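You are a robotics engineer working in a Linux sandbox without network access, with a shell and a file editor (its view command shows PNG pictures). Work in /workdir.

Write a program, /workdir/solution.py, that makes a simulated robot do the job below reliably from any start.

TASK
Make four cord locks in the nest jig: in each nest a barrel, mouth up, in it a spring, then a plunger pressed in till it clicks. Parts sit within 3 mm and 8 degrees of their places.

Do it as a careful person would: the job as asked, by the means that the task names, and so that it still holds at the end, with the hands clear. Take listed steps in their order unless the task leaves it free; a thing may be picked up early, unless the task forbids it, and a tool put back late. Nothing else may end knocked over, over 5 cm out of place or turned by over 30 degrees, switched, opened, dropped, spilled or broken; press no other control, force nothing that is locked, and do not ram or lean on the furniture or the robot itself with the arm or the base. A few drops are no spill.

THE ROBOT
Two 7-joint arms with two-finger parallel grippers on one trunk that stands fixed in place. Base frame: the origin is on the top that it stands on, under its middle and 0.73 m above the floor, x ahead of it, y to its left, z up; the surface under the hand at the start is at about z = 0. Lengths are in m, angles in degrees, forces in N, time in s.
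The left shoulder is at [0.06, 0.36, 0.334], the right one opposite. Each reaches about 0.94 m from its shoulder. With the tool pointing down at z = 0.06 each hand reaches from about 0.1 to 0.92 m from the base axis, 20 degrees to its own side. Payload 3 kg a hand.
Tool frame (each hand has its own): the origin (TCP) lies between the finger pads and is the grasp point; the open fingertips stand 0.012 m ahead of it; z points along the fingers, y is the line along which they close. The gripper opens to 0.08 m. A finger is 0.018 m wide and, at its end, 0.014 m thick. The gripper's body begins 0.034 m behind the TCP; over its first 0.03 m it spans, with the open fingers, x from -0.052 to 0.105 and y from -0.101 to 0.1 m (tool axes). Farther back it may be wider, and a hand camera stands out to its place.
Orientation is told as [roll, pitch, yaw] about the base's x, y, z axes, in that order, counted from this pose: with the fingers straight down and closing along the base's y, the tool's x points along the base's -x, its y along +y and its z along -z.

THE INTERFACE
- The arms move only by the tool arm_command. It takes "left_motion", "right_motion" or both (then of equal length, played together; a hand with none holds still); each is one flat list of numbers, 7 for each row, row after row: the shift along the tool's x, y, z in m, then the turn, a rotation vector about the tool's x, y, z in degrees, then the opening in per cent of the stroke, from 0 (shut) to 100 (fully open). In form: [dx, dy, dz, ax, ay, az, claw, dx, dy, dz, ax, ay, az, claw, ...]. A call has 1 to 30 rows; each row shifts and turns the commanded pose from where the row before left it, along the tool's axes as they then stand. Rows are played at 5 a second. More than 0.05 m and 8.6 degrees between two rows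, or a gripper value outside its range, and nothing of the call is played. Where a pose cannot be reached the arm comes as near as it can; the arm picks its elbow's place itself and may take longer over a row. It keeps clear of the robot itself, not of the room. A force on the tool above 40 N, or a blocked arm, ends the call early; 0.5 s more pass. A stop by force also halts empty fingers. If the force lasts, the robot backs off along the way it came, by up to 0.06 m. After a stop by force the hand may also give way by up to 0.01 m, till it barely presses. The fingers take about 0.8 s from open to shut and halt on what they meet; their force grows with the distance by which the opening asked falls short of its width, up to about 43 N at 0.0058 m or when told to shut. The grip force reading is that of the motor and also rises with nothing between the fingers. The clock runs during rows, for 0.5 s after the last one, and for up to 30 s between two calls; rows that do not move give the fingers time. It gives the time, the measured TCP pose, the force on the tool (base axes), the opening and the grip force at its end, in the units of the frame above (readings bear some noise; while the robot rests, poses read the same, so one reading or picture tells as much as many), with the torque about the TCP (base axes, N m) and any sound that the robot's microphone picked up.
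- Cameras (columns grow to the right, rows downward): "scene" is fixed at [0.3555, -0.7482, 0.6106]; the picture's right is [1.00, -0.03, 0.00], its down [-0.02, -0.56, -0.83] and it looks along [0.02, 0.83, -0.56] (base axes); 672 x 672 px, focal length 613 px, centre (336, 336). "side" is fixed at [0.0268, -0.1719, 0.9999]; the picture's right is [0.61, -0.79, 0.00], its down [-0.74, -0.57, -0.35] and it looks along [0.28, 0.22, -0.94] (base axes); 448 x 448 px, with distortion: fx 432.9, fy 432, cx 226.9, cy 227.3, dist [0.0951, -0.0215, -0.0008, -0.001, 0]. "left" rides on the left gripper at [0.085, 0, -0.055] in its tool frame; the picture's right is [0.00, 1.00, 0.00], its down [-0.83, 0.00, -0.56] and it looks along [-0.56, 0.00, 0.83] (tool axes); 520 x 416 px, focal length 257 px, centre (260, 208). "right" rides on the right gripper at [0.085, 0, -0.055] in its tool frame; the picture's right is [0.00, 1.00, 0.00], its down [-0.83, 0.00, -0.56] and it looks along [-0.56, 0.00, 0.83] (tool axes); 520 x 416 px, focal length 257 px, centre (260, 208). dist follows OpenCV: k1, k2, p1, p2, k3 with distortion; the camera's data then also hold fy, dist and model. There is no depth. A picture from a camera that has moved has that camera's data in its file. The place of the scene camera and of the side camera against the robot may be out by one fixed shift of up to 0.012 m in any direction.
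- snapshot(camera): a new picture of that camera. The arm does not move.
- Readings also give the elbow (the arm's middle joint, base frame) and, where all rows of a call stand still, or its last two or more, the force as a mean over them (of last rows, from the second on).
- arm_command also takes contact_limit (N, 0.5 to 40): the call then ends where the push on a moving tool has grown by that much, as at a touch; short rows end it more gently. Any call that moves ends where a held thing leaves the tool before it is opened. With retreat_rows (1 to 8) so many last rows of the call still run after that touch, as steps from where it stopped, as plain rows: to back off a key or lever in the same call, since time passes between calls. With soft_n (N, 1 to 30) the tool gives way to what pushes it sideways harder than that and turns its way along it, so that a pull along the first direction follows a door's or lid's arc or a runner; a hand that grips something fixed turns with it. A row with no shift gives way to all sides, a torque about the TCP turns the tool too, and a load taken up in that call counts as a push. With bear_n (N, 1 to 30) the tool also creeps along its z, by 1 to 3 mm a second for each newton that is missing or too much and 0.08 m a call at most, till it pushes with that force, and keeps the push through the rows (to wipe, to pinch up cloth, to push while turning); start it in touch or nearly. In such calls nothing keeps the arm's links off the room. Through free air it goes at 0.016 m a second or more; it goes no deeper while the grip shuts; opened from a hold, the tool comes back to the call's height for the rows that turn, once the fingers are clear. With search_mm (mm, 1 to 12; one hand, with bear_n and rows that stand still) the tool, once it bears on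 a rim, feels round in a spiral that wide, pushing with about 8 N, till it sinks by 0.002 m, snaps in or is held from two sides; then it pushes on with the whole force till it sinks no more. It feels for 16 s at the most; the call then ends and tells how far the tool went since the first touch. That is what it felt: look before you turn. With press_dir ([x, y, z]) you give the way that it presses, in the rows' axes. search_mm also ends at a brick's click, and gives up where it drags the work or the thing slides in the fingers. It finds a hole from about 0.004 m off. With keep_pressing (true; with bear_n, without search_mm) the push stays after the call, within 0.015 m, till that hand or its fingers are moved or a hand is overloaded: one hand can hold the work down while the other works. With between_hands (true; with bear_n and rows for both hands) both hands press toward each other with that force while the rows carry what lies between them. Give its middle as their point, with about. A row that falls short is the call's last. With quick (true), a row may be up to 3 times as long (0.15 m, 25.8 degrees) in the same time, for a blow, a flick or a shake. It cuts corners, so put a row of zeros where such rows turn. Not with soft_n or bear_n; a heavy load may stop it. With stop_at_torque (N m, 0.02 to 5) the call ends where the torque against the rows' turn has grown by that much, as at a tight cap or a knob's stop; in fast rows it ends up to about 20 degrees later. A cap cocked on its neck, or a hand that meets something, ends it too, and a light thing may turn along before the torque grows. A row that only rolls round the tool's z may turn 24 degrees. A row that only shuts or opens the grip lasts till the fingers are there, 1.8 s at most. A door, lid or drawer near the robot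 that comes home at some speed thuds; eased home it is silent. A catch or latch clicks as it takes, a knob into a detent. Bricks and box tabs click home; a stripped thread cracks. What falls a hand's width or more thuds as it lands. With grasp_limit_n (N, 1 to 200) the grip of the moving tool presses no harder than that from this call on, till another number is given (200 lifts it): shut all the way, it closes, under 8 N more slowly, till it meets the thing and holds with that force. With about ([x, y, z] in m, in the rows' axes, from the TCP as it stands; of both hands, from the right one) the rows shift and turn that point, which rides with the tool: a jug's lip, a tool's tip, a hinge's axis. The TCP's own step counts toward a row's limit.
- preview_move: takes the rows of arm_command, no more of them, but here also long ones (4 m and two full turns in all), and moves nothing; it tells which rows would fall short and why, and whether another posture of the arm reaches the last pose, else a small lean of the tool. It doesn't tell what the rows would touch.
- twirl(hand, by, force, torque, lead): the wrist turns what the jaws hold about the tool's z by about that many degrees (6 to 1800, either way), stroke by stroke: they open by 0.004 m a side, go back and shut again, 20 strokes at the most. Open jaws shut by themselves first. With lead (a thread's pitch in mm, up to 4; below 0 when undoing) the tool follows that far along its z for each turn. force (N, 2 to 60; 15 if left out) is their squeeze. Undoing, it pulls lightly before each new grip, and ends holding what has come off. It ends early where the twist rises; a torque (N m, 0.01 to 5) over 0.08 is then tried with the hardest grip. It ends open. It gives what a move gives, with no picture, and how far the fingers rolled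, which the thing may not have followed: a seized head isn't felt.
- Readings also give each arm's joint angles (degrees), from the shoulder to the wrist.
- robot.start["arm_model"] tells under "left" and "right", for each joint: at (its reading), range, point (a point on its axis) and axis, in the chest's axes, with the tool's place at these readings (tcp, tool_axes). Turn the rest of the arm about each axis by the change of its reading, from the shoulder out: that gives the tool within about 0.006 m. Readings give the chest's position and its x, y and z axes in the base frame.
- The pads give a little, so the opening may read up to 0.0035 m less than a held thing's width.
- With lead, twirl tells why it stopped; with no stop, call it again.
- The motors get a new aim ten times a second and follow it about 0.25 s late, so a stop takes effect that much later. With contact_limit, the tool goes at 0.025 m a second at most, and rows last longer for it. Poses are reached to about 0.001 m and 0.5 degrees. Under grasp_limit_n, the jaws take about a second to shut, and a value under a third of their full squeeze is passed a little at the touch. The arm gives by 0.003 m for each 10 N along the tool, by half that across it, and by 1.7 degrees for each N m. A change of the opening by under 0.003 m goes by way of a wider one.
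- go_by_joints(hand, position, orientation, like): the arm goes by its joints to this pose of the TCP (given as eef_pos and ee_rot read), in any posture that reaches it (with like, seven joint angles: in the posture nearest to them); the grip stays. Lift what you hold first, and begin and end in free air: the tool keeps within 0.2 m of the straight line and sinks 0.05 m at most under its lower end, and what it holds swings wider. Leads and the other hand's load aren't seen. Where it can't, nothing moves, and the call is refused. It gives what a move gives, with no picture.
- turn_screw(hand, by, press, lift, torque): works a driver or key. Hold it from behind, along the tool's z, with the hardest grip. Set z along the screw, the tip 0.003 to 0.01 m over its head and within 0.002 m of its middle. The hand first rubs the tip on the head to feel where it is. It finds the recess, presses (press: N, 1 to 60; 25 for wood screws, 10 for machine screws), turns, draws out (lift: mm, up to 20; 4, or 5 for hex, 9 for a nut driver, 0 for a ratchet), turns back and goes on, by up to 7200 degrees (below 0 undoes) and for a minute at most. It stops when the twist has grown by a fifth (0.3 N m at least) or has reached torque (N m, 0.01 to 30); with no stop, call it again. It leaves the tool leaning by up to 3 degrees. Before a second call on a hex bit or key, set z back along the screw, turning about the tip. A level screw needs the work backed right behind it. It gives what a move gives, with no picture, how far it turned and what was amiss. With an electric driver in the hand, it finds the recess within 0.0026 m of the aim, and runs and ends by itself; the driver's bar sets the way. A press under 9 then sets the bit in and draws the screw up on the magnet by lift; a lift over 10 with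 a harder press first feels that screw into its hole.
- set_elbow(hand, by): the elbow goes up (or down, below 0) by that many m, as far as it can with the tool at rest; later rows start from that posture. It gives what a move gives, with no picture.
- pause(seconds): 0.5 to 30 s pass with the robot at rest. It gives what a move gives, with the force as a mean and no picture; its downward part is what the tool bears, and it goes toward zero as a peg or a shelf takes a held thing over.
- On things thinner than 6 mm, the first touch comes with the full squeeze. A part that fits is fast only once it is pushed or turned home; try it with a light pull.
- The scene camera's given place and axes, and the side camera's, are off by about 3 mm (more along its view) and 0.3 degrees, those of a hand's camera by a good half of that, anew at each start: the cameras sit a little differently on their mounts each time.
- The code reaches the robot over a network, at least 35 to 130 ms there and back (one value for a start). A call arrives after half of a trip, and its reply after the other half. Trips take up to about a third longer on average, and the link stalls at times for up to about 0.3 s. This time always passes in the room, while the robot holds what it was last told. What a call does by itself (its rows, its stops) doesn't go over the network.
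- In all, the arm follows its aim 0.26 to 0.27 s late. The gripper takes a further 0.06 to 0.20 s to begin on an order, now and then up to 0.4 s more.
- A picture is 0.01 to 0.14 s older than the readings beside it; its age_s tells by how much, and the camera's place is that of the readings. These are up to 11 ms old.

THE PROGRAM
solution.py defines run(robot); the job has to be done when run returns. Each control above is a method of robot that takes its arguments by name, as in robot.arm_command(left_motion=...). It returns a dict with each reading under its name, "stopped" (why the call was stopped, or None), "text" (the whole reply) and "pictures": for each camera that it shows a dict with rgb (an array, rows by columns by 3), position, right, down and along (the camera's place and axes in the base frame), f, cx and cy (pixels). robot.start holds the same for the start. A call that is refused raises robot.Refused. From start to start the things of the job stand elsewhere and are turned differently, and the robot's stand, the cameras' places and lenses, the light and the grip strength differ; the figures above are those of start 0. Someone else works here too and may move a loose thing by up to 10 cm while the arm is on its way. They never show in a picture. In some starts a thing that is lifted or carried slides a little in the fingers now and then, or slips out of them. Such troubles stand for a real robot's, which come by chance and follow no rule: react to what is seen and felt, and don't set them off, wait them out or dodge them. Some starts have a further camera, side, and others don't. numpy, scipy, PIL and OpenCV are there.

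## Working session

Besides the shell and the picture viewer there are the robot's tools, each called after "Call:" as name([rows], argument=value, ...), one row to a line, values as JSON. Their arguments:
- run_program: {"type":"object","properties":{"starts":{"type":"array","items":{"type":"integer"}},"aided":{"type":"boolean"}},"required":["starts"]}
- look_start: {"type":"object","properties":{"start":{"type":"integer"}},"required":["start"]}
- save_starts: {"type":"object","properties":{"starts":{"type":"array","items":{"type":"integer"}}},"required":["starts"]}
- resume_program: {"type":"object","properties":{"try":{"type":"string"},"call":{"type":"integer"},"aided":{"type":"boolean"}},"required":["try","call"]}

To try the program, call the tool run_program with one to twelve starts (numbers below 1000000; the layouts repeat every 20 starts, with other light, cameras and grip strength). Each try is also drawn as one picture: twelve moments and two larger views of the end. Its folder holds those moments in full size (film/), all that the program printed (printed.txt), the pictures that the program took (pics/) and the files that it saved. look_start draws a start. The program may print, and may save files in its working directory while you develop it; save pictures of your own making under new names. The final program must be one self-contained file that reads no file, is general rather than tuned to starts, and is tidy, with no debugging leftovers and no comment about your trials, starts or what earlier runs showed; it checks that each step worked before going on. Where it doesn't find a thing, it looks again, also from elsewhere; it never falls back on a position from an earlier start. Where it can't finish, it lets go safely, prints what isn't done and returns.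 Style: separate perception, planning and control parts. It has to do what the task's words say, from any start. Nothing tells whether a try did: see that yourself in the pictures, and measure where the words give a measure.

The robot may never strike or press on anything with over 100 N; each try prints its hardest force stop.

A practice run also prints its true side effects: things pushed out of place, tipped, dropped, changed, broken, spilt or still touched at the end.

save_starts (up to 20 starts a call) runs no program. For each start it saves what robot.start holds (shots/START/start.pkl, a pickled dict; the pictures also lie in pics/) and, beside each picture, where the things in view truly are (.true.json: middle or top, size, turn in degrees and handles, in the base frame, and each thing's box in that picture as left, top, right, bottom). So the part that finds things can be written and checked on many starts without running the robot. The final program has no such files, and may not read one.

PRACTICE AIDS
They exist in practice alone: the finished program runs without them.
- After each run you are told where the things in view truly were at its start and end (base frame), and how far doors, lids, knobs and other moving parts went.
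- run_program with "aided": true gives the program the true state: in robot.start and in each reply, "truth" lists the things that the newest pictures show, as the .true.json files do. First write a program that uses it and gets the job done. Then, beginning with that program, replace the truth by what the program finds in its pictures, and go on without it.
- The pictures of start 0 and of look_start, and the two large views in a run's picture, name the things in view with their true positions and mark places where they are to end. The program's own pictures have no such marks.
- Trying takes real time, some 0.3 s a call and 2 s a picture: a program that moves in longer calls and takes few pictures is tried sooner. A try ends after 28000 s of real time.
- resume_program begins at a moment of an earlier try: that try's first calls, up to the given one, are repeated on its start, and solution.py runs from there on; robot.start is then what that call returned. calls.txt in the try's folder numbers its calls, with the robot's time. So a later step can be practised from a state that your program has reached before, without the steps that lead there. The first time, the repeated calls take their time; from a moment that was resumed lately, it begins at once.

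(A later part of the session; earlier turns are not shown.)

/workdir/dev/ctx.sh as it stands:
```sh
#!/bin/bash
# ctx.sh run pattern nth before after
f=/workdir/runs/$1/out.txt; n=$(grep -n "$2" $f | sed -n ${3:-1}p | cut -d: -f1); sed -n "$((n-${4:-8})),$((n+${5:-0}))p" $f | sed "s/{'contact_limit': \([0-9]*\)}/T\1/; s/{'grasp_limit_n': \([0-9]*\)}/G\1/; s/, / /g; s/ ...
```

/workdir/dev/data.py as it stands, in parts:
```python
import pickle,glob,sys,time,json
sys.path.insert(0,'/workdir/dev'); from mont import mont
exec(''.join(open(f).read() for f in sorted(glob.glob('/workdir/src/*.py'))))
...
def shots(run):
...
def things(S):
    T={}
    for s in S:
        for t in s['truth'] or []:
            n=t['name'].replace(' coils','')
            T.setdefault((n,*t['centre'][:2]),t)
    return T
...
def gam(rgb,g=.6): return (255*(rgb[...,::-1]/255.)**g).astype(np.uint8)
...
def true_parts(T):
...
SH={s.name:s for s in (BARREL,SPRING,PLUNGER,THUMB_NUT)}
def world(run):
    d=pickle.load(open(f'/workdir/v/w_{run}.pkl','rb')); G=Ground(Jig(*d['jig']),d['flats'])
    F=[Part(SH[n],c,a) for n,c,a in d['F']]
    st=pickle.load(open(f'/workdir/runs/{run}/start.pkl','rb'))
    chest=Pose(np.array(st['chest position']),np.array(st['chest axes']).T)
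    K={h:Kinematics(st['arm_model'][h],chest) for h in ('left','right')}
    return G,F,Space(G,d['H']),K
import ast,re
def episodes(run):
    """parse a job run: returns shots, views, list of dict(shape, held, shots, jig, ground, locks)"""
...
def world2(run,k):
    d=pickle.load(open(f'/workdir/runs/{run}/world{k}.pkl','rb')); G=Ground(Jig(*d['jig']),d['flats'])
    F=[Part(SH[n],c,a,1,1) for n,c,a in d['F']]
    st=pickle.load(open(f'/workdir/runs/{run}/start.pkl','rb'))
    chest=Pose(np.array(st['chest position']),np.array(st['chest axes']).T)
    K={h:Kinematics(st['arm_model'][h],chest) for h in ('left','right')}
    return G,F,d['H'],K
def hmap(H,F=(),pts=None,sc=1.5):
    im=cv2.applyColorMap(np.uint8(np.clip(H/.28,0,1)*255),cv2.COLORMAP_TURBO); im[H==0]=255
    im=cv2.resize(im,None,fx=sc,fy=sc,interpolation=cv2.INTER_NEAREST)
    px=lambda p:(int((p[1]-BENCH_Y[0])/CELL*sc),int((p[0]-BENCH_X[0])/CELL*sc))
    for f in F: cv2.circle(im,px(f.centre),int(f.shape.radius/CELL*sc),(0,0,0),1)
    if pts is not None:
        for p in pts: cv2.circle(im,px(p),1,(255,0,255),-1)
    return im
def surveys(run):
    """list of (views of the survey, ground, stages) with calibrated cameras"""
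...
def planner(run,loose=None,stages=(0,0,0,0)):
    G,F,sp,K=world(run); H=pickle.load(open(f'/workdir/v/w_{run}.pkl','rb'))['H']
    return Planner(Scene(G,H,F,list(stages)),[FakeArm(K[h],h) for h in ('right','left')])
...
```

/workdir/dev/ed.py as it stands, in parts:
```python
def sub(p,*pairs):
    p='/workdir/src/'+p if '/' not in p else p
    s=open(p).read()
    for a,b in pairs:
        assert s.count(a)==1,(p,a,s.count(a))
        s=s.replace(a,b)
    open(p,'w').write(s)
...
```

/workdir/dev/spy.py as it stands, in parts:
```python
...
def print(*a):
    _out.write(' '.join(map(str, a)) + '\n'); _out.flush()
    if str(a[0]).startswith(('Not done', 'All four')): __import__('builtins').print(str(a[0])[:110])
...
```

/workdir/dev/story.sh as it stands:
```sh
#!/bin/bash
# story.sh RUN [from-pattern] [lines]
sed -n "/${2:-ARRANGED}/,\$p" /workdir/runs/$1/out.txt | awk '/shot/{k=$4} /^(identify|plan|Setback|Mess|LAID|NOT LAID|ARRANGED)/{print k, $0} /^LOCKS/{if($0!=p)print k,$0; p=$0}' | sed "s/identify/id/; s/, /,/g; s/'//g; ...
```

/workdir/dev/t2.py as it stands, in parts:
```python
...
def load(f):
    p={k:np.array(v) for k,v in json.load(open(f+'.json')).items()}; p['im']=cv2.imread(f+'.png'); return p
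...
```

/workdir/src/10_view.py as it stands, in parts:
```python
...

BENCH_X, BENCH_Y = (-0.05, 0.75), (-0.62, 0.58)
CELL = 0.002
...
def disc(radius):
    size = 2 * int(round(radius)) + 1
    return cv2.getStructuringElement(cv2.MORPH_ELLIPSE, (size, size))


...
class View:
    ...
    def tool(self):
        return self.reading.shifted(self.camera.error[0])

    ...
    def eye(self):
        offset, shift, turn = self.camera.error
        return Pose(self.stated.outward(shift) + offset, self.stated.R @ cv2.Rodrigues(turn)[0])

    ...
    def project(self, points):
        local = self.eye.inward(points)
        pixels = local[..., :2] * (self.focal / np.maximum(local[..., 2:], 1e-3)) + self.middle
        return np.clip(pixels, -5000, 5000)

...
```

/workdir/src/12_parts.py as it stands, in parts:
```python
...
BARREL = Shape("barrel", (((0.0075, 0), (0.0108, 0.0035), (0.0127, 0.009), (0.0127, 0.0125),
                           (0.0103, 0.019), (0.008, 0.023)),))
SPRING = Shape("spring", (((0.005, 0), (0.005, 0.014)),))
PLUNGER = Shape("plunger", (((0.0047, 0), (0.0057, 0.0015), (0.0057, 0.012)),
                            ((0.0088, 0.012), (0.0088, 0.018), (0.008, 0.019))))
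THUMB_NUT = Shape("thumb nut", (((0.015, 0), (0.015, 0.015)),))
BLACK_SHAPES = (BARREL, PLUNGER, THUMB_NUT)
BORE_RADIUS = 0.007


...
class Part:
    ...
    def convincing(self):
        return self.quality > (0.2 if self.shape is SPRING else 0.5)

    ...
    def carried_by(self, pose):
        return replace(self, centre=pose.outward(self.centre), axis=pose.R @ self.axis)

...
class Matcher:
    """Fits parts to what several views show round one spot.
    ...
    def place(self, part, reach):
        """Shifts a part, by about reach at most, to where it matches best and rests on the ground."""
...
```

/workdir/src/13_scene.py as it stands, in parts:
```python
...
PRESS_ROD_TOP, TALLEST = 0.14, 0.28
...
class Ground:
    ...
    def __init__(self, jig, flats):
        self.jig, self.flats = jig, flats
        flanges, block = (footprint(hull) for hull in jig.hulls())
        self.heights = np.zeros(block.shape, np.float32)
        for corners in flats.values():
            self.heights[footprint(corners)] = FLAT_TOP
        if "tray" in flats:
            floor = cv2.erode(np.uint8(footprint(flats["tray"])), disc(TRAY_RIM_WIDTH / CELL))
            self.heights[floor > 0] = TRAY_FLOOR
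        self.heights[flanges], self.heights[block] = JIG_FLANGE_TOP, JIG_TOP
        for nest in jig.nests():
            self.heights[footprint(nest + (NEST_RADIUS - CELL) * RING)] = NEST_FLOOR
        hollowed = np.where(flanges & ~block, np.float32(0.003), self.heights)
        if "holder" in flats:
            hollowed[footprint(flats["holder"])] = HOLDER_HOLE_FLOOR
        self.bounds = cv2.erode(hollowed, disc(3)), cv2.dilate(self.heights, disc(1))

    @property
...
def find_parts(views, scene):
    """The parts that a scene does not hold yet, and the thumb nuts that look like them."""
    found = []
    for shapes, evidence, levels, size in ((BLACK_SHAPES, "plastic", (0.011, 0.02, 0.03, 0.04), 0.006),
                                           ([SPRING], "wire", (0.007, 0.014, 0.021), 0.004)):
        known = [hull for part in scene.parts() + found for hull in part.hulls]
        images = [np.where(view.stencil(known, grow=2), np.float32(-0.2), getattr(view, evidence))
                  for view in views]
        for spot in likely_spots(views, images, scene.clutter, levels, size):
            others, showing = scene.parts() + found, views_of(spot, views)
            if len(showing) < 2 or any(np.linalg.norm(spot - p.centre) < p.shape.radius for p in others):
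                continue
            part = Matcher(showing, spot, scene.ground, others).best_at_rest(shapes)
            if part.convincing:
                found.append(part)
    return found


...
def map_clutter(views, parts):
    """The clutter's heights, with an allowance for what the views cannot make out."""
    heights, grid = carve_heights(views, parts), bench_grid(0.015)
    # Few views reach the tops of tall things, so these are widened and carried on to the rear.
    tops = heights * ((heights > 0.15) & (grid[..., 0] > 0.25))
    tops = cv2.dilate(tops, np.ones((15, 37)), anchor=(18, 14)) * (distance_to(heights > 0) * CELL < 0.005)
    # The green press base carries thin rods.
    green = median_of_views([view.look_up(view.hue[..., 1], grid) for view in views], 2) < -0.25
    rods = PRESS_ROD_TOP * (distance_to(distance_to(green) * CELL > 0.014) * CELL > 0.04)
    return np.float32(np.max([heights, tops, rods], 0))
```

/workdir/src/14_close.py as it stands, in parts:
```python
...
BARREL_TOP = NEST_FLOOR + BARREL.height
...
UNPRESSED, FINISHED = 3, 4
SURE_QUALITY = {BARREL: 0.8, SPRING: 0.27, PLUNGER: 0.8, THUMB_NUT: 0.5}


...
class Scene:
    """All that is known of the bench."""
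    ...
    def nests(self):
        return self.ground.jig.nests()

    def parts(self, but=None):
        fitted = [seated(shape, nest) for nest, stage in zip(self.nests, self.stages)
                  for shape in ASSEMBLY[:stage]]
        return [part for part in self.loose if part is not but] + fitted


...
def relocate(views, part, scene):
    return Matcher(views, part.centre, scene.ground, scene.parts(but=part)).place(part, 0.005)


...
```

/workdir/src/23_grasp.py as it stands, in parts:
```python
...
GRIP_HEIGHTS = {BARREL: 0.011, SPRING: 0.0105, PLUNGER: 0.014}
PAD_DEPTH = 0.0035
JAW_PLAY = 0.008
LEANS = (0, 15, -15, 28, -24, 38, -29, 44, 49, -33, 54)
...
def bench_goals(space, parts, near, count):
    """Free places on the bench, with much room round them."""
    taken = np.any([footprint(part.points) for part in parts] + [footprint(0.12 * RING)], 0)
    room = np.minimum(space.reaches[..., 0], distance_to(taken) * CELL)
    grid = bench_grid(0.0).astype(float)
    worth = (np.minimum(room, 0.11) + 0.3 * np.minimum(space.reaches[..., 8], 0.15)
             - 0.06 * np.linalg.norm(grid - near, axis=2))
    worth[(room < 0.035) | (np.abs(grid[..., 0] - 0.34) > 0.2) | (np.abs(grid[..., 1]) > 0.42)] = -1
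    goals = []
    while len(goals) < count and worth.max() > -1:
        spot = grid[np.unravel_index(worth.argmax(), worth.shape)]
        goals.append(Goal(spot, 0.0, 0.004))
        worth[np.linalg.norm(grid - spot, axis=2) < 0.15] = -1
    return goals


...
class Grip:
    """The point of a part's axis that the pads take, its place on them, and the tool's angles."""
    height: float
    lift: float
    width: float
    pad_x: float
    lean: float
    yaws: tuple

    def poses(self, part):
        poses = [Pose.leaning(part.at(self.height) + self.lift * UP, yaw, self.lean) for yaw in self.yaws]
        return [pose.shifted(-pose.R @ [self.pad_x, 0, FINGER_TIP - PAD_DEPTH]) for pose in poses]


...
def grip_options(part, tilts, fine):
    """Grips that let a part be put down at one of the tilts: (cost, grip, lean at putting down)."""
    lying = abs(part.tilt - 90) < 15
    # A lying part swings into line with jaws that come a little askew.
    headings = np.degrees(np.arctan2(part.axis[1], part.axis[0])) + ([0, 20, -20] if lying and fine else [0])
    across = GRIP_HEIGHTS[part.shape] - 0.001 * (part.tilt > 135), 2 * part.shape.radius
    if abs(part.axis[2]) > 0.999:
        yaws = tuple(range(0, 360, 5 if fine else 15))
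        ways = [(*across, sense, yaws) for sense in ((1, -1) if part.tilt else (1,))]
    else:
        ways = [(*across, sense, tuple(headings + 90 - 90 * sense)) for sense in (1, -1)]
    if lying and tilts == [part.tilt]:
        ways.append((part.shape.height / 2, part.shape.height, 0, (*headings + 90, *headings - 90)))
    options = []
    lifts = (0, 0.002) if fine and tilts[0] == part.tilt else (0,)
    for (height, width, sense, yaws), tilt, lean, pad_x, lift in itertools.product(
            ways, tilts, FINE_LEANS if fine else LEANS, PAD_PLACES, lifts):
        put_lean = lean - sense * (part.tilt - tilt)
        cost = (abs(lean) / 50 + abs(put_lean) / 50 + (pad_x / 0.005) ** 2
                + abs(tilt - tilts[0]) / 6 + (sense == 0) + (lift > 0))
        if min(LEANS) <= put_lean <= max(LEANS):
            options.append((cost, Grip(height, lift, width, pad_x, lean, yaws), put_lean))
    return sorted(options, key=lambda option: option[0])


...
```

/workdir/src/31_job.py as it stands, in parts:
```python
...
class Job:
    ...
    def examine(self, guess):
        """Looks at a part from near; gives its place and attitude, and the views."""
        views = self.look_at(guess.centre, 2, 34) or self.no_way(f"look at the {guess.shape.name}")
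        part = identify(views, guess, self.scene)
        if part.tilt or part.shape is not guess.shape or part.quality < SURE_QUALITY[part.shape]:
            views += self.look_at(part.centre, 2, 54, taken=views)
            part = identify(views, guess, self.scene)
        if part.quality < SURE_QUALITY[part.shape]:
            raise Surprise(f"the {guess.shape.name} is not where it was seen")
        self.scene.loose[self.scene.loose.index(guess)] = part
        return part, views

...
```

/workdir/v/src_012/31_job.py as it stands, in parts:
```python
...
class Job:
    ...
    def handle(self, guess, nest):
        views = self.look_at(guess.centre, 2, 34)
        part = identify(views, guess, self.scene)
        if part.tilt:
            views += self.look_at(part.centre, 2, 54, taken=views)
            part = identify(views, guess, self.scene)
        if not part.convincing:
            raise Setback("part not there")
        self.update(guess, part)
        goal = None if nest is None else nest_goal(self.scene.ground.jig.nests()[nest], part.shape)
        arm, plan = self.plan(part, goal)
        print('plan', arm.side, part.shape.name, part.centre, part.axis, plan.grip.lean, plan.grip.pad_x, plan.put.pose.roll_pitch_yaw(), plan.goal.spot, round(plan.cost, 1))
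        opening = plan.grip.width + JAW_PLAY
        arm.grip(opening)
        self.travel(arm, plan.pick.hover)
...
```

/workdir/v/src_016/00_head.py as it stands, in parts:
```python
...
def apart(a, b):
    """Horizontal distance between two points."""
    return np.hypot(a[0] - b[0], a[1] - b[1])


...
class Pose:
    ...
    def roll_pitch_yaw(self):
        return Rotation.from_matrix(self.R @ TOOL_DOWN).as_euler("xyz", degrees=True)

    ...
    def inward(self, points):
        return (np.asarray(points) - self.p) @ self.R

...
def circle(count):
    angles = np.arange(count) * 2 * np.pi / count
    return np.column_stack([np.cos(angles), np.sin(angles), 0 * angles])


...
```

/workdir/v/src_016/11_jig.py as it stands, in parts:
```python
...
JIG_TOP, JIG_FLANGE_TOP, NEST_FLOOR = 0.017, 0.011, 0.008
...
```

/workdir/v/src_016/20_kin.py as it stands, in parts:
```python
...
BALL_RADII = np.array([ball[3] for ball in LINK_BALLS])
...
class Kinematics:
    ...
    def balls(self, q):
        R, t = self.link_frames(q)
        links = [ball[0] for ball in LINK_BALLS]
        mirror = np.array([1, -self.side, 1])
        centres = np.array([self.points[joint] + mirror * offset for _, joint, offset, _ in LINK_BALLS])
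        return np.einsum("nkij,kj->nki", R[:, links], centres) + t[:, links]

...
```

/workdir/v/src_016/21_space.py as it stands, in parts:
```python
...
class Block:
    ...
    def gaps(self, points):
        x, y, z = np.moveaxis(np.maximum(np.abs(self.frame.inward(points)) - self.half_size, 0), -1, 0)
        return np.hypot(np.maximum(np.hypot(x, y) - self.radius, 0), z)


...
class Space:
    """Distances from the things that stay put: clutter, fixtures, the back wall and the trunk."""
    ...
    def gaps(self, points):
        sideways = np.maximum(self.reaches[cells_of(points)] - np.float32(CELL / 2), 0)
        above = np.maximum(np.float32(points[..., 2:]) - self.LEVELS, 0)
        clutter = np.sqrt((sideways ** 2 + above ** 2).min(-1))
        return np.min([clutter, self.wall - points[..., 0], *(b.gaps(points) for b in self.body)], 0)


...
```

```bash
cd /workdir && cat > /tmp/e.py <<'E'
import sys; sys.path.insert(0,'/workdir/dev')
from ed import *
sub('12_parts.py',("        return self.quality > (0.2 if self.shape is SPRING else 0.5)","        return self.quality > CONVINCING_QUALITY[self.shape]"),
("BORE_RADIUS = 0.007\n","CONVINCING_QUALITY = {BARREL: 0.8, SPRING: 0.2, PLUNGER: 0.8, THUMB_NUT: 0.5}\nBORE_RADIUS = 0.007\n"))
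sub('14_close.py',("SURE_QUALITY = {BARREL: 0.8, SPRING: 0.27, PLUNGER: 0.8, THUMB_NUT: 0.5}\n",""),
("    return Matcher(views, part.centre, scene.ground, scene.parts(but=part)).place(part, 0.005)","    matcher = Matcher(views, part.centre, scene.ground, scene.parts(but=part))\n    return matcher.place(part, reach=np.array([0.005, 0.005, 0.0]))"))
sub('31_job.py',("or part.quality < SURE_QUALITY[part.shape]:","or not part.convincing:"),("        if part.quality < SURE_QUALITY[part.shape]:","        if not part.convincing:"))
sub('13_scene.py',("""    for shapes, evidence, levels, size in ((BLACK_SHAPES, "plastic", (0.011, 0.02, 0.03, 0.04), 0.006),
                                           ([SPRING], "wire", (0.007, 0.014, 0.021), 0.004)):
""","""    for shapes, evidence, levels, size, least_quality in (
            (BLACK_SHAPES, "plastic", (0.011, 0.02, 0.03, 0.04), 0.006, 0.5),
            ([SPRING], "wire", (0.007, 0.014, 0.021, 0.033), 0.004, -0.1)):
"""),("            if part.convincing:","            if part.quality > least_quality:"),
("""        self.bounds = cv2.erode(hollowed, disc(3)), cv2.dilate(self.heights, disc(1))
""","""        heaped = np.where(self.heights == np.float32(NEST_FLOOR), np.float32(BARREL_TOP), self.heights)
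        self.bounds = cv2.erode(hollowed, disc(3)), cv2.dilate(heaped, disc(1))
"""))
E
python3 /tmp/e.py; dev/ctx.sh 017_start104 "slipped out" 1 12 0; dev/ctx.sh 017_start121 "slipped out" 1 11 0; dev/story.sh 017_start104 ARRANGED 40
```

```text
 . 244 shot 75 left
relocate 1 [0. 0.2 0. ] 1.41
relocate 5 [0. 0. 0.] 1.42
 . 245 t406 l 8 x [34.3 0. 62. ] T5 -> [390.5 405.0 21.0] [0.0 -28.9 -56.7] F [0.5 0.4 0.4] w 32.9 
 . 246 t407 l 1 x [0. 0. 0.] G20 -> [390.5 405.0 21.0] [0.0 -28.9 -56.7] F [0.2 -0.9 0.0] w 24.9 
HELD barrel [-2e-05 0.0 0.00949] [-0.881 0.0002 0.4732]
 . 247 t409 l 6 x [-34.3 0. -62. ] -> [389.6 404.9 91.7] [0.0 -28.9 -56.6] F [-0.9 0.3 -0.1] w 24.3 
 . go_by_joints REFUSED it found no way there; nothing moved {'position': [0.289 0.301 0.092] 'orientation': [0.0 51.659 30.0] 'like': [-0.21 8.739 -0.949 154.862 24.483 
 . 248 t412 l J [-5 0 5 0 0 0 -1] -> [366.1 318.6 129.7] [-38.6 0.4 -15.2] F [-0.7 0.1 -0.3] w 24.3 
 . 249 t415 l J [-1 0 1 0 0 0 0] -> [289.8 301.0 91.4] [0.4 51.9 30.1] F [0.7 -0.3 -0.2] w 0.1 ['heard: thud' 'stopped (left hand): the held thing left the tool; the comm
EMPTY
 . 250 t416 l 1 x [0. 0. 0.] -> [289.8 301.0 91.4] [0.4 51.9 30.1] F [0.4 -0.3 -0.4] w 7.9 
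Mess setback the barrel slipped out of the fingers
 . 490 shot 157 left
relocate 1 [ 0. -0.2 0. ] 1.42
relocate 5 [0. 0. 0.] 1.4
 . 491 t811 l 8 x [-57.3 0. 41.7] T5 -> [488.9 392.6 20.7] [-0.3 53.8 -45.3] F [-0.2 -0.4 0.4] w 33.0 
 . 492 t812 l 1 x [0.2 0.2 1. ] -> [488.6 393.8 19.6] [-0.3 53.8 -45.3] F [-0.7 0.1 0.0] w 33.0 
 . 493 t813 l 1 x [0. 0. 0.] G20 -> [488.7 393.9 20.4] [0.1 54.1 -45.0] F [0.1 -0.3 0.3] w 25.4 
HELD barrel [-0.00338 -0.0 0.00843] [-0.5864 0.0014 -0.81]
 . 494 t815 l 6 x [ 57.1 -0.2 -42.7] -> [489.1 394.6 92.0] [0.1 54.1 -45.0] F [0.3 0.1 0.1] w 25.4 
 . 495 t820 l J [-1 -3 0 5 3 -7 4] -> [489.0 395.6 90.4] [0.1 -26.6 -158.5] F [0.3 -0.5 0.1] w 0.0 ['stopped (left hand): the held thing left the tool; the commanded pose
EMPTY
 . 496 t821 l 1 x [0. 0. 0.] -> [489.0 395.9 90.2] [0.1 -26.6 -158.4] F [-0.1 -0.2 -0.7] w 7.6 
Setback: the barrel slipped out of the fingers.
 ARRANGED at call 312
127 LOCKS [0,2,0,0]
129 id 2 barrel [.254,-.116,.025] [.203,.979,-.011] tilt 91 q 0.86
131 id 4 barrel [.255,-.116,.023] [.707,-.707,.0] tilt 90 q 0.95
131 plan (left,lean,54,-.005,put,[.0,-31.0,-150.0],[.438,.242,.0],None,6.7)
136 id 2 barrel [.257,-.026,.021] [.483,-.696,.531] tilt 58 q 1.36
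138 id 4 barrel [.256,-.026,.021] [.528,-.694,.489] tilt 61 q 1.25
138 plan (left,lean,0,.0,put,[.0,.0,-90.0],[.538,.314,.0],None,2.6)
143 id 2 barrel [.286,.269,.011] [-.0,-.0,-1.0] tilt 180 q 1.45
145 id 4 barrel [.286,.269,.011] [-.0,-.0,-1.0] tilt 180 q 1.39
145 plan (left,lean,54,-.003,put,[.0,-30.0,-60.0],[.422,.362,.0],None,2.7)
150 id 2 barrel [.423,.364,.011] [-.0,-.0,-1.0] tilt 180 q 1.48
152 id 4 barrel [.423,.364,.011] [-.0,-.0,-1.0] tilt 180 q 1.34
152 plan (left,lean,-33,.0,put,[-.0,51.0,105.0],[.422,.364,.0],None,2.3)
157 id 2 barrel [.422,.368,.011] [.0,.0,1.0] tilt 0 q 1.82
157 plan (left,lean,0,.0,put,[.0,.0,-60.0],[.255,-.117,.008],0,3.0)
161 LOCKS [1,2,0,0]
163 id 2 barrel [.538,.316,.011] [-.0,-.0,-1.0] tilt 180 q 1.49
165 id 4 barrel [.539,.316,.011] [-.0,-.0,-1.0] tilt 180 q 1.41
165 plan (left,lean,-33,.0,put,[.0,51.0,60.0],[.428,.418,.0],None,2.2)
168  a move ended early (stopped in row 6 (left hand): the arm was blocked; the commanded pose is no
196 id 2 barrel [.426,.413,.011] [.0,.0,1.0] tilt 0 q 1.79
196 plan (left,lean,0,.0,put,[.0,.0,90.0],[.255,-.027,.008],2,2.3)
200 LOCKS [1,2,1,0]
202 id 2 spring [.265,-.356,.007] [.0,.0,1.0] tilt 0 q 0.55
202 plan (right,lean,38,-.005,put,[.0,38.0,.0],[.255,-.117,.011],0,7.0)
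209 LOCKS [2,2,1,0]
211 id 2 spring [.149,-.277,.007] [.0,.0,1.0] tilt 0 q 0.55
211 plan (right,lean,54,-.003,put,[-.0,54.0,45.0],[.255,-.027,.011],2,8.0)
218 LOCKS [2,2,2,0]
220 id 2 plunger [.098,-.086,.009] [.0,.0,1.0] tilt 0 q 1.78
220 plan (left,lean,-24,.003,put,[.0,-24.0,150.0],[.255,-.117,.024],0,4.1)
227 LOCKS [3,2,2,0]
229 id 2 plunger [.126,-.153,.009] [.0,.0,1.0] tilt 0 q 1.75
229 plan (left,lean,15,.0,put,[.0,15.0,90.0],[.255,-.072,.024],1,3.5)
233 LOCKS [3,3,2,0]
235 id 2 plunger [.377,-.109,.009] [.0,.0,1.0] tilt 0 q 1.73
235 plan (left,lean,-15,.0,put,[.0,-15.0,-135.0],[.255,-.027,.024],2,3.4)
242 LOCKS [3,3,3,0]
242  a barrel is missing.
```

```bash
cd /workdir && dev/ctx.sh 017_start104 "Setback: a move ended" 1 7 4 230; cat dev/t59.py; cd dev; python3 - <<'E'
from data import *
G,F,H,K=world2('017_start104',1)
S=shots('017_start104'); print(S[168]['last']['left_joint angles'],S[168]['last']['left_elbow'])
for t in things(S[120:170]).values():
    if apart(t['centre'],[.428,.418])<.3 and max(t['size'])>.04: print(t['name'],t['centre'],t['size'])
E
```

```text
 . 525 shot 168 left
sag barrel -3.5
 . 526 t869 l 3 x [-5. -0. 4.] T3 -> [432.0 425.5 20.1] [-0.4 51.1 59.6] F [-0.2 -0.2 0.6] w 25.0 ["stopped in row 3 (left hand): the force on the tool changed by as much as was asked; the commanded pose now lies on the row's line
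 . 527 t870 l 1 x [ 0.8 0. -0.6] -> [431.8 425.8 21.3] [-0.3 51.1 59.6] F [0.1 0.3 0.1] w 25.0 
RELEASE
 . 528 t871 l 1 x [0. 0. 0.] -> [431.8 425.8 21.2] [-0.3 51.1 59.6] F [0.2 -0.4 0.4] w 33.1 
 . 529 t873 l 6 x [ 55.1 0.5 -44.6] -> [430.5 423.8 90.8] [-0.4 51.2 59.4] F [0.2 0.0 0.4] w 33.1 ['the left wrist leant on something up to 12 N' 'stops so far: 1' 'stopped in row 6 (left hand): the arm was blocked; the commanded 
Setback: a move ended early (stopped in row 6 (left hand): the arm was blocked; the commanded pose is now the measured one).
 . 530 t874 l 1 x [-0.2 -0.3 -2.1] -> [432.2 424.8 91.7] [0.4 51.0 60.4] F [0.5 -0.4 0.0] w 33.1 ['the left wrist leant on something up to 13 N' 'stops so far: 1']
 . 531 t876 l J [ 1 0 -1 0 -1 0 1] -> [419.0 520.4 359.6] [0.1 0.0 0.1] F [1.5 -0.6 -0.1] w 33.1 ['the left wrist leant on something up to 17 N' 'stops so far: 1']
 . 532 t876 r 1 x [0. 0. 0.] -> [420.5 -520.1 360.2] [0.1 -0.1 0.0] F [-0.4 0.8 0.8] w 40.4 ['stops so far: 1']
 . 533 t881 r J [ 2 0 -2 0 -1 0 1] -> [540.5 -440.2 340.3] [-0.1 10.1 179.9] F [0.1 0.2 0.4] w 40.4 ['stops so far: 1']
from data import *
run=sys.argv[1]; c=np.array([float(x) for x in sys.argv[2].split(',')])
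pl=planner(run); F=pl.scene.loose; f=min(F,key=lambda f:apart(f.centre,c)); k=ASSEMBLY.index(f.shape)
pl.scene.loose=[g for g in F if g is f or g.shape is THUMB_NUT or ASSEMBLY.index(g.shape)>k]; pl.scene.stages=[k+1]*3+[k]
print(try_part(pl,f))
[-23.6, 32.4, 1.2, 128.7, 30.6, 66.4, 12.7] [0.2808, 0.4537, 0.5557]Traceback (most recent call last):
  File "<stdin>", line 5, in <module>
KeyError: 'size'
```

```bash
cd /workdir/dev; grep -c "leant on" ../runs/01[5-7]*/out.txt | grep -v ':0'; cat ../src/20_kin.py | sed -n 1,75p; python3 - <<'E'
from data import *
G,F,H,K=world2('017_start104',1)
S=shots('017_start104'); q=np.radians(S[166]['last']['left_joint angles']); print(np.degrees(q),S[166]['tool'].p)
for t in things(S[120:170]).values():
    if apart(t['centre'],[.5,.5])<.3 and max(t.get('size',[0]))>.04: print(t['name'],t['centre'],t['size'],t['yaw'])
B=K['left'].balls(q[None])[0]; sp=Space(G,H); print(np.c_[B,BALL_RADII,sp.gaps(B)-BALL_RADII][-8:])
import os; print(os.listdir('../runs/017_start104/film')[:3])
im=hmap(H,pts=B,sc=1); f=sorted(glob.glob('../runs/017_start104/film/*'))[0]; f=cv2.imread(f); f=cv2.resize(f,None,fx=400/f.shape[0],fy=400/f.shape[0])
cv2.imwrite('/workdir/v/a.png',np.hstack([im,f]))
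E
```

```text
../runs/017_start104/out.txt:5


# ======================================================================================
# Planning
# ======================================================================================

# Balls that cover the right arm when all its joints read zero: the joint that carries the ball,
# the joint from whose point it is measured, its offset and its radius. The left arm mirrors it.
LINK_BALLS = [
    (0, 0, (0, 0, -0.17), 0.06), (0, 0, (0, -0.01, -0.11), 0.06), (0, 0, (0, -0.045, -0.05), 0.06),
    (0, 0, (0, -0.075, 0), 0.06), (1, 1, (0, 0, 0), 0.06), (1, 1, (0, 0.075, 0), 0.06),
    (1, 1, (0, 0.045, 0.055), 0.06), (1, 1, (0, 0.01, 0.115), 0.06), (1, 1, (0, 0, 0.17), 0.06),
    (2, 2, (0, 0, -0.09), 0.06), (2, 2, (0.035, 0.03, -0.045), 0.06), (2, 3, (0, 0.058, 0), 0.058),
    (3, 3, (0, 0, 0), 0.055), (3, 3, (0, -0.058, 0), 0.058), (3, 3, (-0.045, -0.03, 0.04), 0.06),
    (3, 4, (0, 0, -0.29), 0.06), (4, 4, (0, 0, -0.225), 0.06), (4, 4, (0, 0.035, -0.18), 0.055),
    (4, 4, (0, 0.072, -0.13), 0.042), (4, 4, (0, 0.085, -0.085), 0.04),
    (4, 4, (0, 0.085, -0.04), 0.043), (4, 4, (0, 0.078, 0), 0.055), (4, 4, (0, 0.035, 0), 0.055),
    (5, 5, (0, 0, 0), 0.052), (5, 5, (-0.045, 0, 0), 0.052), (5, 6, (0, 0, -0.145), 0.055),
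    (5, 6, (0, 0, -0.107), 0.048), (5, 6, (0, 0, -0.075), 0.047), (6, 6, (0, 0, -0.045), 0.047)]
BALL_RADII = np.array([ball[3] for ball in LINK_BALLS])
FIRST_UPPER_ARM_BALL = 7
FIRST_ELBOW_BALL = 11


def cross_matrix(v):
    return np.array([[0, -v[2], v[1]], [v[2], 0, -v[0]], [-v[1], v[0], 0]])


class Kinematics:
    """Forward and inverse kinematics of one arm, for many postures at once."""

    def __init__(self, model, chest):
        self.low, self.high = np.radians(model["range"]).T
        self.points = chest.outward(model["point"])
        self.axes = unit(np.array(model["axis"])) @ chest.R.T
        self.tool = Pose(chest.outward(model["tcp"]), chest.R @ np.array(model["tool_axes"]).T)
        points, axes, p, R = self.chain(-np.radians([model["at"]]))
        self.points, self.axes, self.tool = points[0], axes[0], Pose(p[0], R[0])
        self.side = np.sign(self.points[0, 1])

    def link_frames(self, q):
        R, t = np.tile(np.eye(3), (len(q), 1, 1)), np.zeros((len(q), 3))
        turns, shifts = [], []
        for point, axis, angle in zip(self.points, self.axes, q.T[:, :, None, None]):
            K = cross_matrix(axis)
            turn = np.eye(3) + np.sin(angle) * K + (1 - np.cos(angle)) * (K @ K)
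            t = t + np.einsum("nij,nj->ni", R, point - turn @ point)
            R = R @ turn
            turns.append(R)
            shifts.append(t)
        return np.stack(turns, 1), np.stack(shifts, 1)

    def chain(self, q):
        """The joints' points and axes, and the tool's position and axes."""
        R, t = self.link_frames(q)
        points = np.einsum("nkij,kj->nki", R, self.points) + t
        axes = np.einsum("nkij,kj->nki", R, self.axes)
        return points, axes, R[:, -1] @ self.tool.p + t[:, -1], R[:, -1] @ self.tool.R

    def balls(self, q):
        R, t = self.link_frames(q)
        links = [ball[0] for ball in LINK_BALLS]
        mirror = np.array([1, -self.side, 1])
        centres = np.array([self.points[joint] + mirror * offset for _, joint, offset, _ in LINK_BALLS])
        return np.einsum("nkij,kj->nki", R[:, links], centres) + t[:, links]

    def strain(self, q):
        """Cost of a posture, and its gradient: low with the elbow up and no joint near its end."""
        zone = np.radians(25)
        near_end = (np.maximum(q - self.high + zone, 0) - np.maximum(self.low + zone - q, 0)) / zone
        weights = np.array([0.0, 0.0, 0.5, 0.0, 0.05, 0.0, 0.0])
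        cost = (2 * near_end ** 2 + weights * q ** 2).sum(-1)
        return cost, 4 * near_end / zone + 2 * weights * q

    def solve(self, poses, seeds, relax=True):
[  -9.2   18.1    6.6  135.9   52.2   40.7 -137.5] [0.5386 0.3217 0.0915]
funnel and spout holder [0.285, 0.64, 0.009] [0.184, 0.052, 0.019] -90.0
[[0.5364 0.3365 0.3294 0.055  0.1006]
 [0.5046 0.3607 0.3135 0.055  0.1324]
 [0.4787 0.3804 0.3006 0.052  0.1613]
 [0.509  0.4083 0.2825 0.052  0.131 ]
 [0.5379 0.4557 0.297  0.055  0.0976]
 [0.538  0.435  0.2652 0.048  0.105 ]
 [0.5381 0.4175 0.2384 0.047  0.1069]
 [0.5382 0.4011 0.2133 0.047  0.1068]]
['08_1126s.png', '04_302s.png', '06_651s.png']
```

View /workdir/v/a.png

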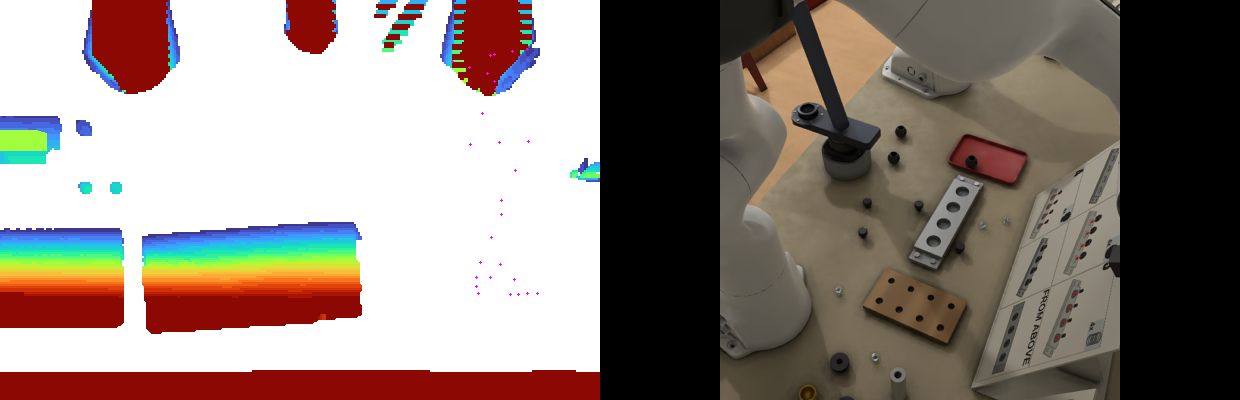

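```bash
cd /workdir/dev; python3 - <<'E'
from data import *
G,F,H,K=world2('017_start104',1)
S,V,_=episodes('017_start104'); 
for k in (167,168):
    q=np.radians(S[k]['last']['left_joint angles']); print(np.degrees(q),S[k]['tool'].p)
q=np.radians(S[167]['last']['left_joint angles'])
B=K['left'].balls(q[None])[0]; print(np.c_[B,BALL_RADII][-11:].round(3).tolist())
ims=[]
for k in (112,113,119,120):
    im=gam(V[k].picture['rgb'],.8).copy()
    for b,r in list(zip(B,BALL_RADII))[-11:]:
        if V[k].eye.inward(b)[2]>.03: cv2.circle(im,V[k].project(b).astype(int).tolist(),3,(255,0,255),-1)
    ims.append(cv2.resize(im,None,fx=.6,fy=.6))
f=cv2.imread(sorted(glob.glob('../shots/4/pics/*scene.png'))[0]); 
cv2.imwrite('/workdir/v/a.png',np.hstack([np.vstack([np.hstack(ims[:2]),np.hstack(ims[2:])]),cv2.resize(f,(500,500))]))
E
```

```text
[-23.8  22.    1.  131.7  29.   73.   16.1] [0.4318 0.4242 0.0925]
[-23.6  32.4   1.2 128.7  30.6  66.4  12.7] [0.4314 0.4256 0.0231]
[[0.465, 0.463, 0.421, 0.042], [0.493, 0.462, 0.383, 0.04], [0.511, 0.47, 0.343, 0.043], [0.522, 0.481, 0.306, 0.055], [0.491, 0.508, 0.296, 0.055], [0.465, 0.531, 0.288, 0.052], [0.489, 0.548, 0.255, 0.052], [0.528, 0.59, 0.247, 0.055], [0.513, 0.564, 0.223, 0.048], [0.5, 0.542, 0.203, 0.047], [0.489, 0.522, 0.184, 0.047]]
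```

View /workdir/v/a.png

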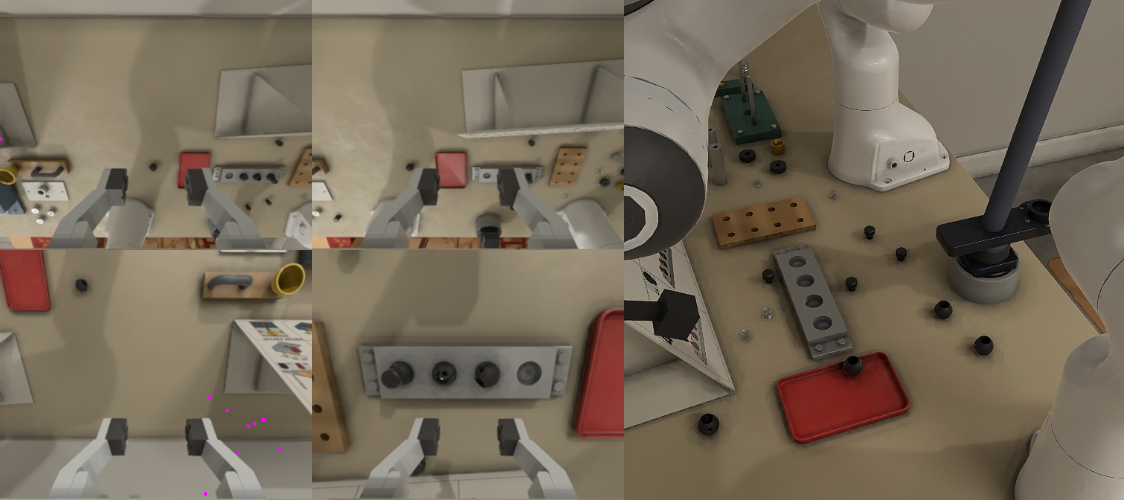

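```bash
cd /workdir && cat > /tmp/e.py <<'E'
import sys; sys.path.insert(0,'/workdir/dev')
from ed import *
sub('10_view.py',("(-0.62, 0.58)","(-0.7, 0.7)"))
sub('13_scene.py',("""    return np.float32(np.max([heights, tops, rods], 0))""","""    # The outermost cells stand for all that lies beyond them.
    heights[:, [0, -1]] = TALLEST
    return np.float32(np.max([heights, tops, rods], 0))"""))
sub('23_grasp.py',("PAD_DEPTH = 0.0035\n","PAD_DEPTH, FIRM_PAD_DEPTH = 0.0035, 0.006\n"),
("    pad_x: float\n","    pad_x: float\n    depth: float\n"),
("FINGER_TIP - PAD_DEPTH]","FINGER_TIP - self.depth]"),
("    lifts = (0, 0.002) if fine and tilts[0] == part.tilt else (0,)\n","    lifts = (0, 0.002) if fine and tilts[0] == part.tilt else (0,)\n    depth = FIRM_PAD_DEPTH if part.shape is BARREL and part.tilt and not fine else PAD_DEPTH\n"),
("width, pad_x, lean, yaws), put_lean","width, pad_x, depth, lean, yaws), put_lean"))
sub('/workdir/dev/data.py',("    return G,F,Space(G,d['H']),K","    return G,F,Space(G,padH(d['H'])),K"),("    return G,F,d['H'],K","    return G,F,padH(d['H']),K"),("H=pickle.load(open(f'/workdir/v/w_{run}.pkl','rb'))['H']","H=padH(pickle.load(open(f'/workdir/v/w_{run}.pkl','rb'))['H'])"),
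("def world(run):","def padH(H): return np.pad(H,((0,0),(40,60)),'edge') if H.shape[1]==600 else H\ndef world(run):"))
E
python3 /tmp/e.py; cd dev; cat > mkw.py <<'E'
from data import *
for run in sys.argv[1:]:
    V,G,st,S=surveys(run)[0]; V=V[:26]
    sc=Scene(G,None,[],[0]*4); sc.clutter=map_clutter(V[:18],[]); F=find_parts(V,sc); H=map_clutter(V,F); j=G.jig
    pickle.dump(dict(jig=(j.x,j.y,j.yaw),flats=G.flats,H=H,F=[(f.shape.name,f.centre,f.axis) for f in F]),open(f'/workdir/v/w_{run}.pkl','wb'))
E
cat >> data.py <<'E'
W20=['015_start%d'%s for s in (120,121,102,123,104)]+['016_start125','015_start126','016_start127','015_start128','015_start109','015_start130','016_start131','015_start132','015_start133']+['016_start%d'%s for s in (134,115,116,137,138,119)]
E
A=$(python3 -c "from data import *; print(*W20[:10])"); B=$(python3 -c "from data import *; print(*W20[10:])"); (python3 mkw.py $A & python3 mkw.py $B; wait); python3 - <<'E'
from data import *
ims=[]
for r in W20:
    pl=planner(r); im=hmap(pl.scene.clutter,pl.scene.loose,sc=.43); cv2.putText(im,r[-3:],(100,20),0,.5,(0,0,0)); ims.append(np.pad(im,((0,3),(0,3),(0,0))))
cv2.imwrite('/workdir/v/a.png',np.vstack([np.hstack(ims[i:i+4]) for i in range(0,20,4)]))
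E
```

```text
(no output)
```

View /workdir/v/a.png

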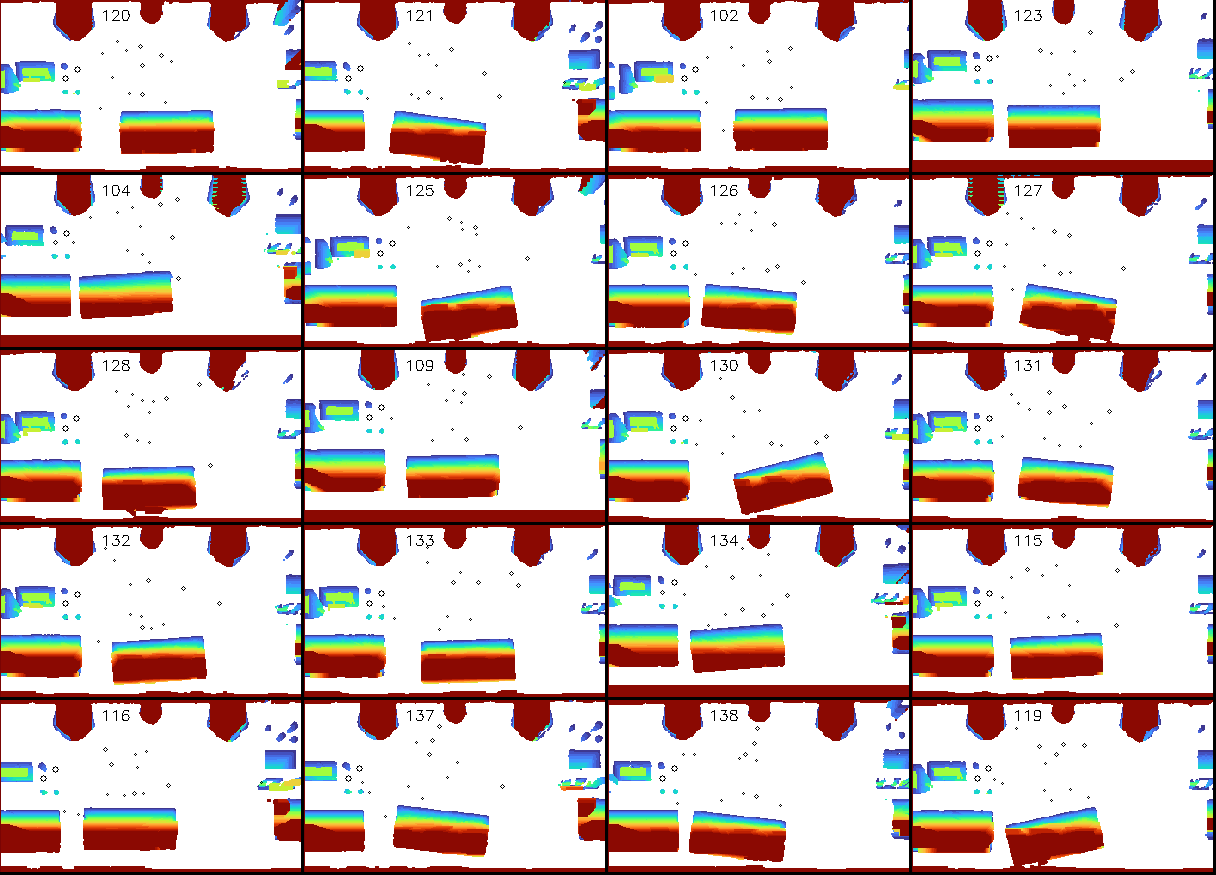

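```bash
cd /workdir && sed -i 's/(np.abs(grid\[..., 1\]) > 0.42)/(np.abs(grid[..., 1]) > 0.38)/' src/23_grasp.py && cat > dev/t83.py <<'E'
"""every put on the bench: believed attitude, true attitude in the fingers, and where it came to rest"""
from data import *
for run in sys.argv[1:]:
    S,V,eps=episodes(run)
    for e in eps:
        if not e['released'] or not e['shots'] or e['after'] is None: continue
        k=e['shots'][-1]; p=e['held'].carried_by(V[k].tool)
        if min(apart(p.centre,n) for n in e['G'].jig.nests())<.04: continue
        me=min((t for t in true_parts(S[k]['truth']) if t[0] is p.shape),key=lambda t:np.linalg.norm(t[1]-p.centre),default=None)
        af=next((t for j in range(e['after'],min(len(S),e['after']+40)) for t in true_parts(S[j]['truth']) if t[0] is p.shape and apart(t[1],p.centre)<.06),None)
        print('%s/%d %s lean %d: %d true %s ->'%(run[-3:],k,p.shape.name[0],V[k].tool.roll_pitch_yaw()[1],p.tilt,me and me[2].get('tilt')),af and (af[2].get('tilt'),round(apart(af[1],p.centre)*1e3)),end='; ')
    print()
E
cd dev; python3 t83.py 017_start104 017_start109 017_start115 017_start119 017_start121 017_start150
```

```text
104/70 b lean 51: 84 true 85 -> (90, 1); 104/134 b lean -30: 5 true 86 -> (101, 2); 104/141 b lean 0: 60 true 61 -> (64, 2); 104/148 b lean -29: 95 true 84 -> (90, 2); 104/155 b lean 51: 95 true 17 -> (0, 4); 104/168 b lean 51: 95 true 21 -> (0, 6); 
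109/71 b lean 51: 84 true 85 -> (90, 2); 109/104 b lean 0: 179 true 116 -> (117, 1); 109/111 b lean -30: 13 true 16 -> (0, 5); 109/117 b lean 0: 0 true 0 -> (0, 1); 109/166 b lean -29: 96 true 84 -> (90, 2); 109/173 b lean 51: 95 true 40 -> (62, 5); 109/180 b lean 51: 96 true 145 -> None; 109/238 b lean 0: 179 true 179 -> (180, 1); 109/290 b lean 0: 179 true 180 -> (180, 1); 109/348 b lean 0: 69 true 180 -> (180, 2); 109/410 b lean -2: 99 true 179 -> (180, 2); 109/515 b lean 0: 179 true 179 -> (180, 1); 109/577 b lean 0: 179 true 179 -> (180, 2); 
115/69 b lean 52: 84 true 85 -> (90, 4); 115/133 b lean -29: 96 true 84 -> (101, 4); 115/140 b lean 0: 59 true 59 -> (64, 2); 115/147 b lean 51: 4 true 174 -> (180, 3); 115/205 b lean 2: 179 true 179 -> None; 115/263 b lean -5: 64 true None -> None; 115/270 b lean -29: 96 true None -> None; 115/277 b lean 51: 95 true None -> None; 115/384 b lean 0: 106 true None -> None; 115/442 b lean -3: 179 true None -> (180, 1); 115/500 b lean -2: 89 true 179 -> (180, 4); 115/507 b lean -25: 0 true 2 -> (0, 1); 
119/68 b lean 52: 84 true 85 -> (90, 2); 119/101 b lean 0: 51 true 49 -> (62, 4); 119/108 b lean -29: 96 true 84 -> (101, 3); 119/115 b lean 33: 0 true 1 -> (0, 1); 119/128 b lean 50: 96 true 6 -> (0, 4); 119/134 b lean 0: 0 true 5 -> (0, 3); 119/141 b lean 0: 0 true 0 -> (0, 0); 119/267 b lean 0: 180 true 49 -> (64, 3); 119/279 b lean 51: 95 true 58 -> (62, 4); 119/286 b lean 51: 95 true 62 -> (64, 4); 119/293 b lean 51: 96 true 34 -> (64, 9); 119/300 b lean 50: 96 true 28 -> (0, 5); 
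121/38 b lean 0: 0 true 0 -> (0, 0); 121/105 b lean 52: 84 true 85 -> (90, 3); 121/138 b lean 0: 50 true 49 -> (62, 2); 121/145 b lean -29: 96 true 84 -> (101, 4); 121/152 b lean 51: 95 true 132 -> (64, 19); 121/212 b lean 51: 96 true 22 -> (0, 8); 
150/101 s lean 49: 78 true 78 -> (91, 6); 150/106 b lean 51: 84 true 85 -> (90, 1); 150/186 b lean -30: 95 true 85 -> (99, 3); 150/287 b lean 5: 88 true 90 -> (90, 2); 150/294 b lean 50: 5 true 1 -> (0, 2); 150/310 b lean -32: 5 true 3 -> (0, 2); 
```

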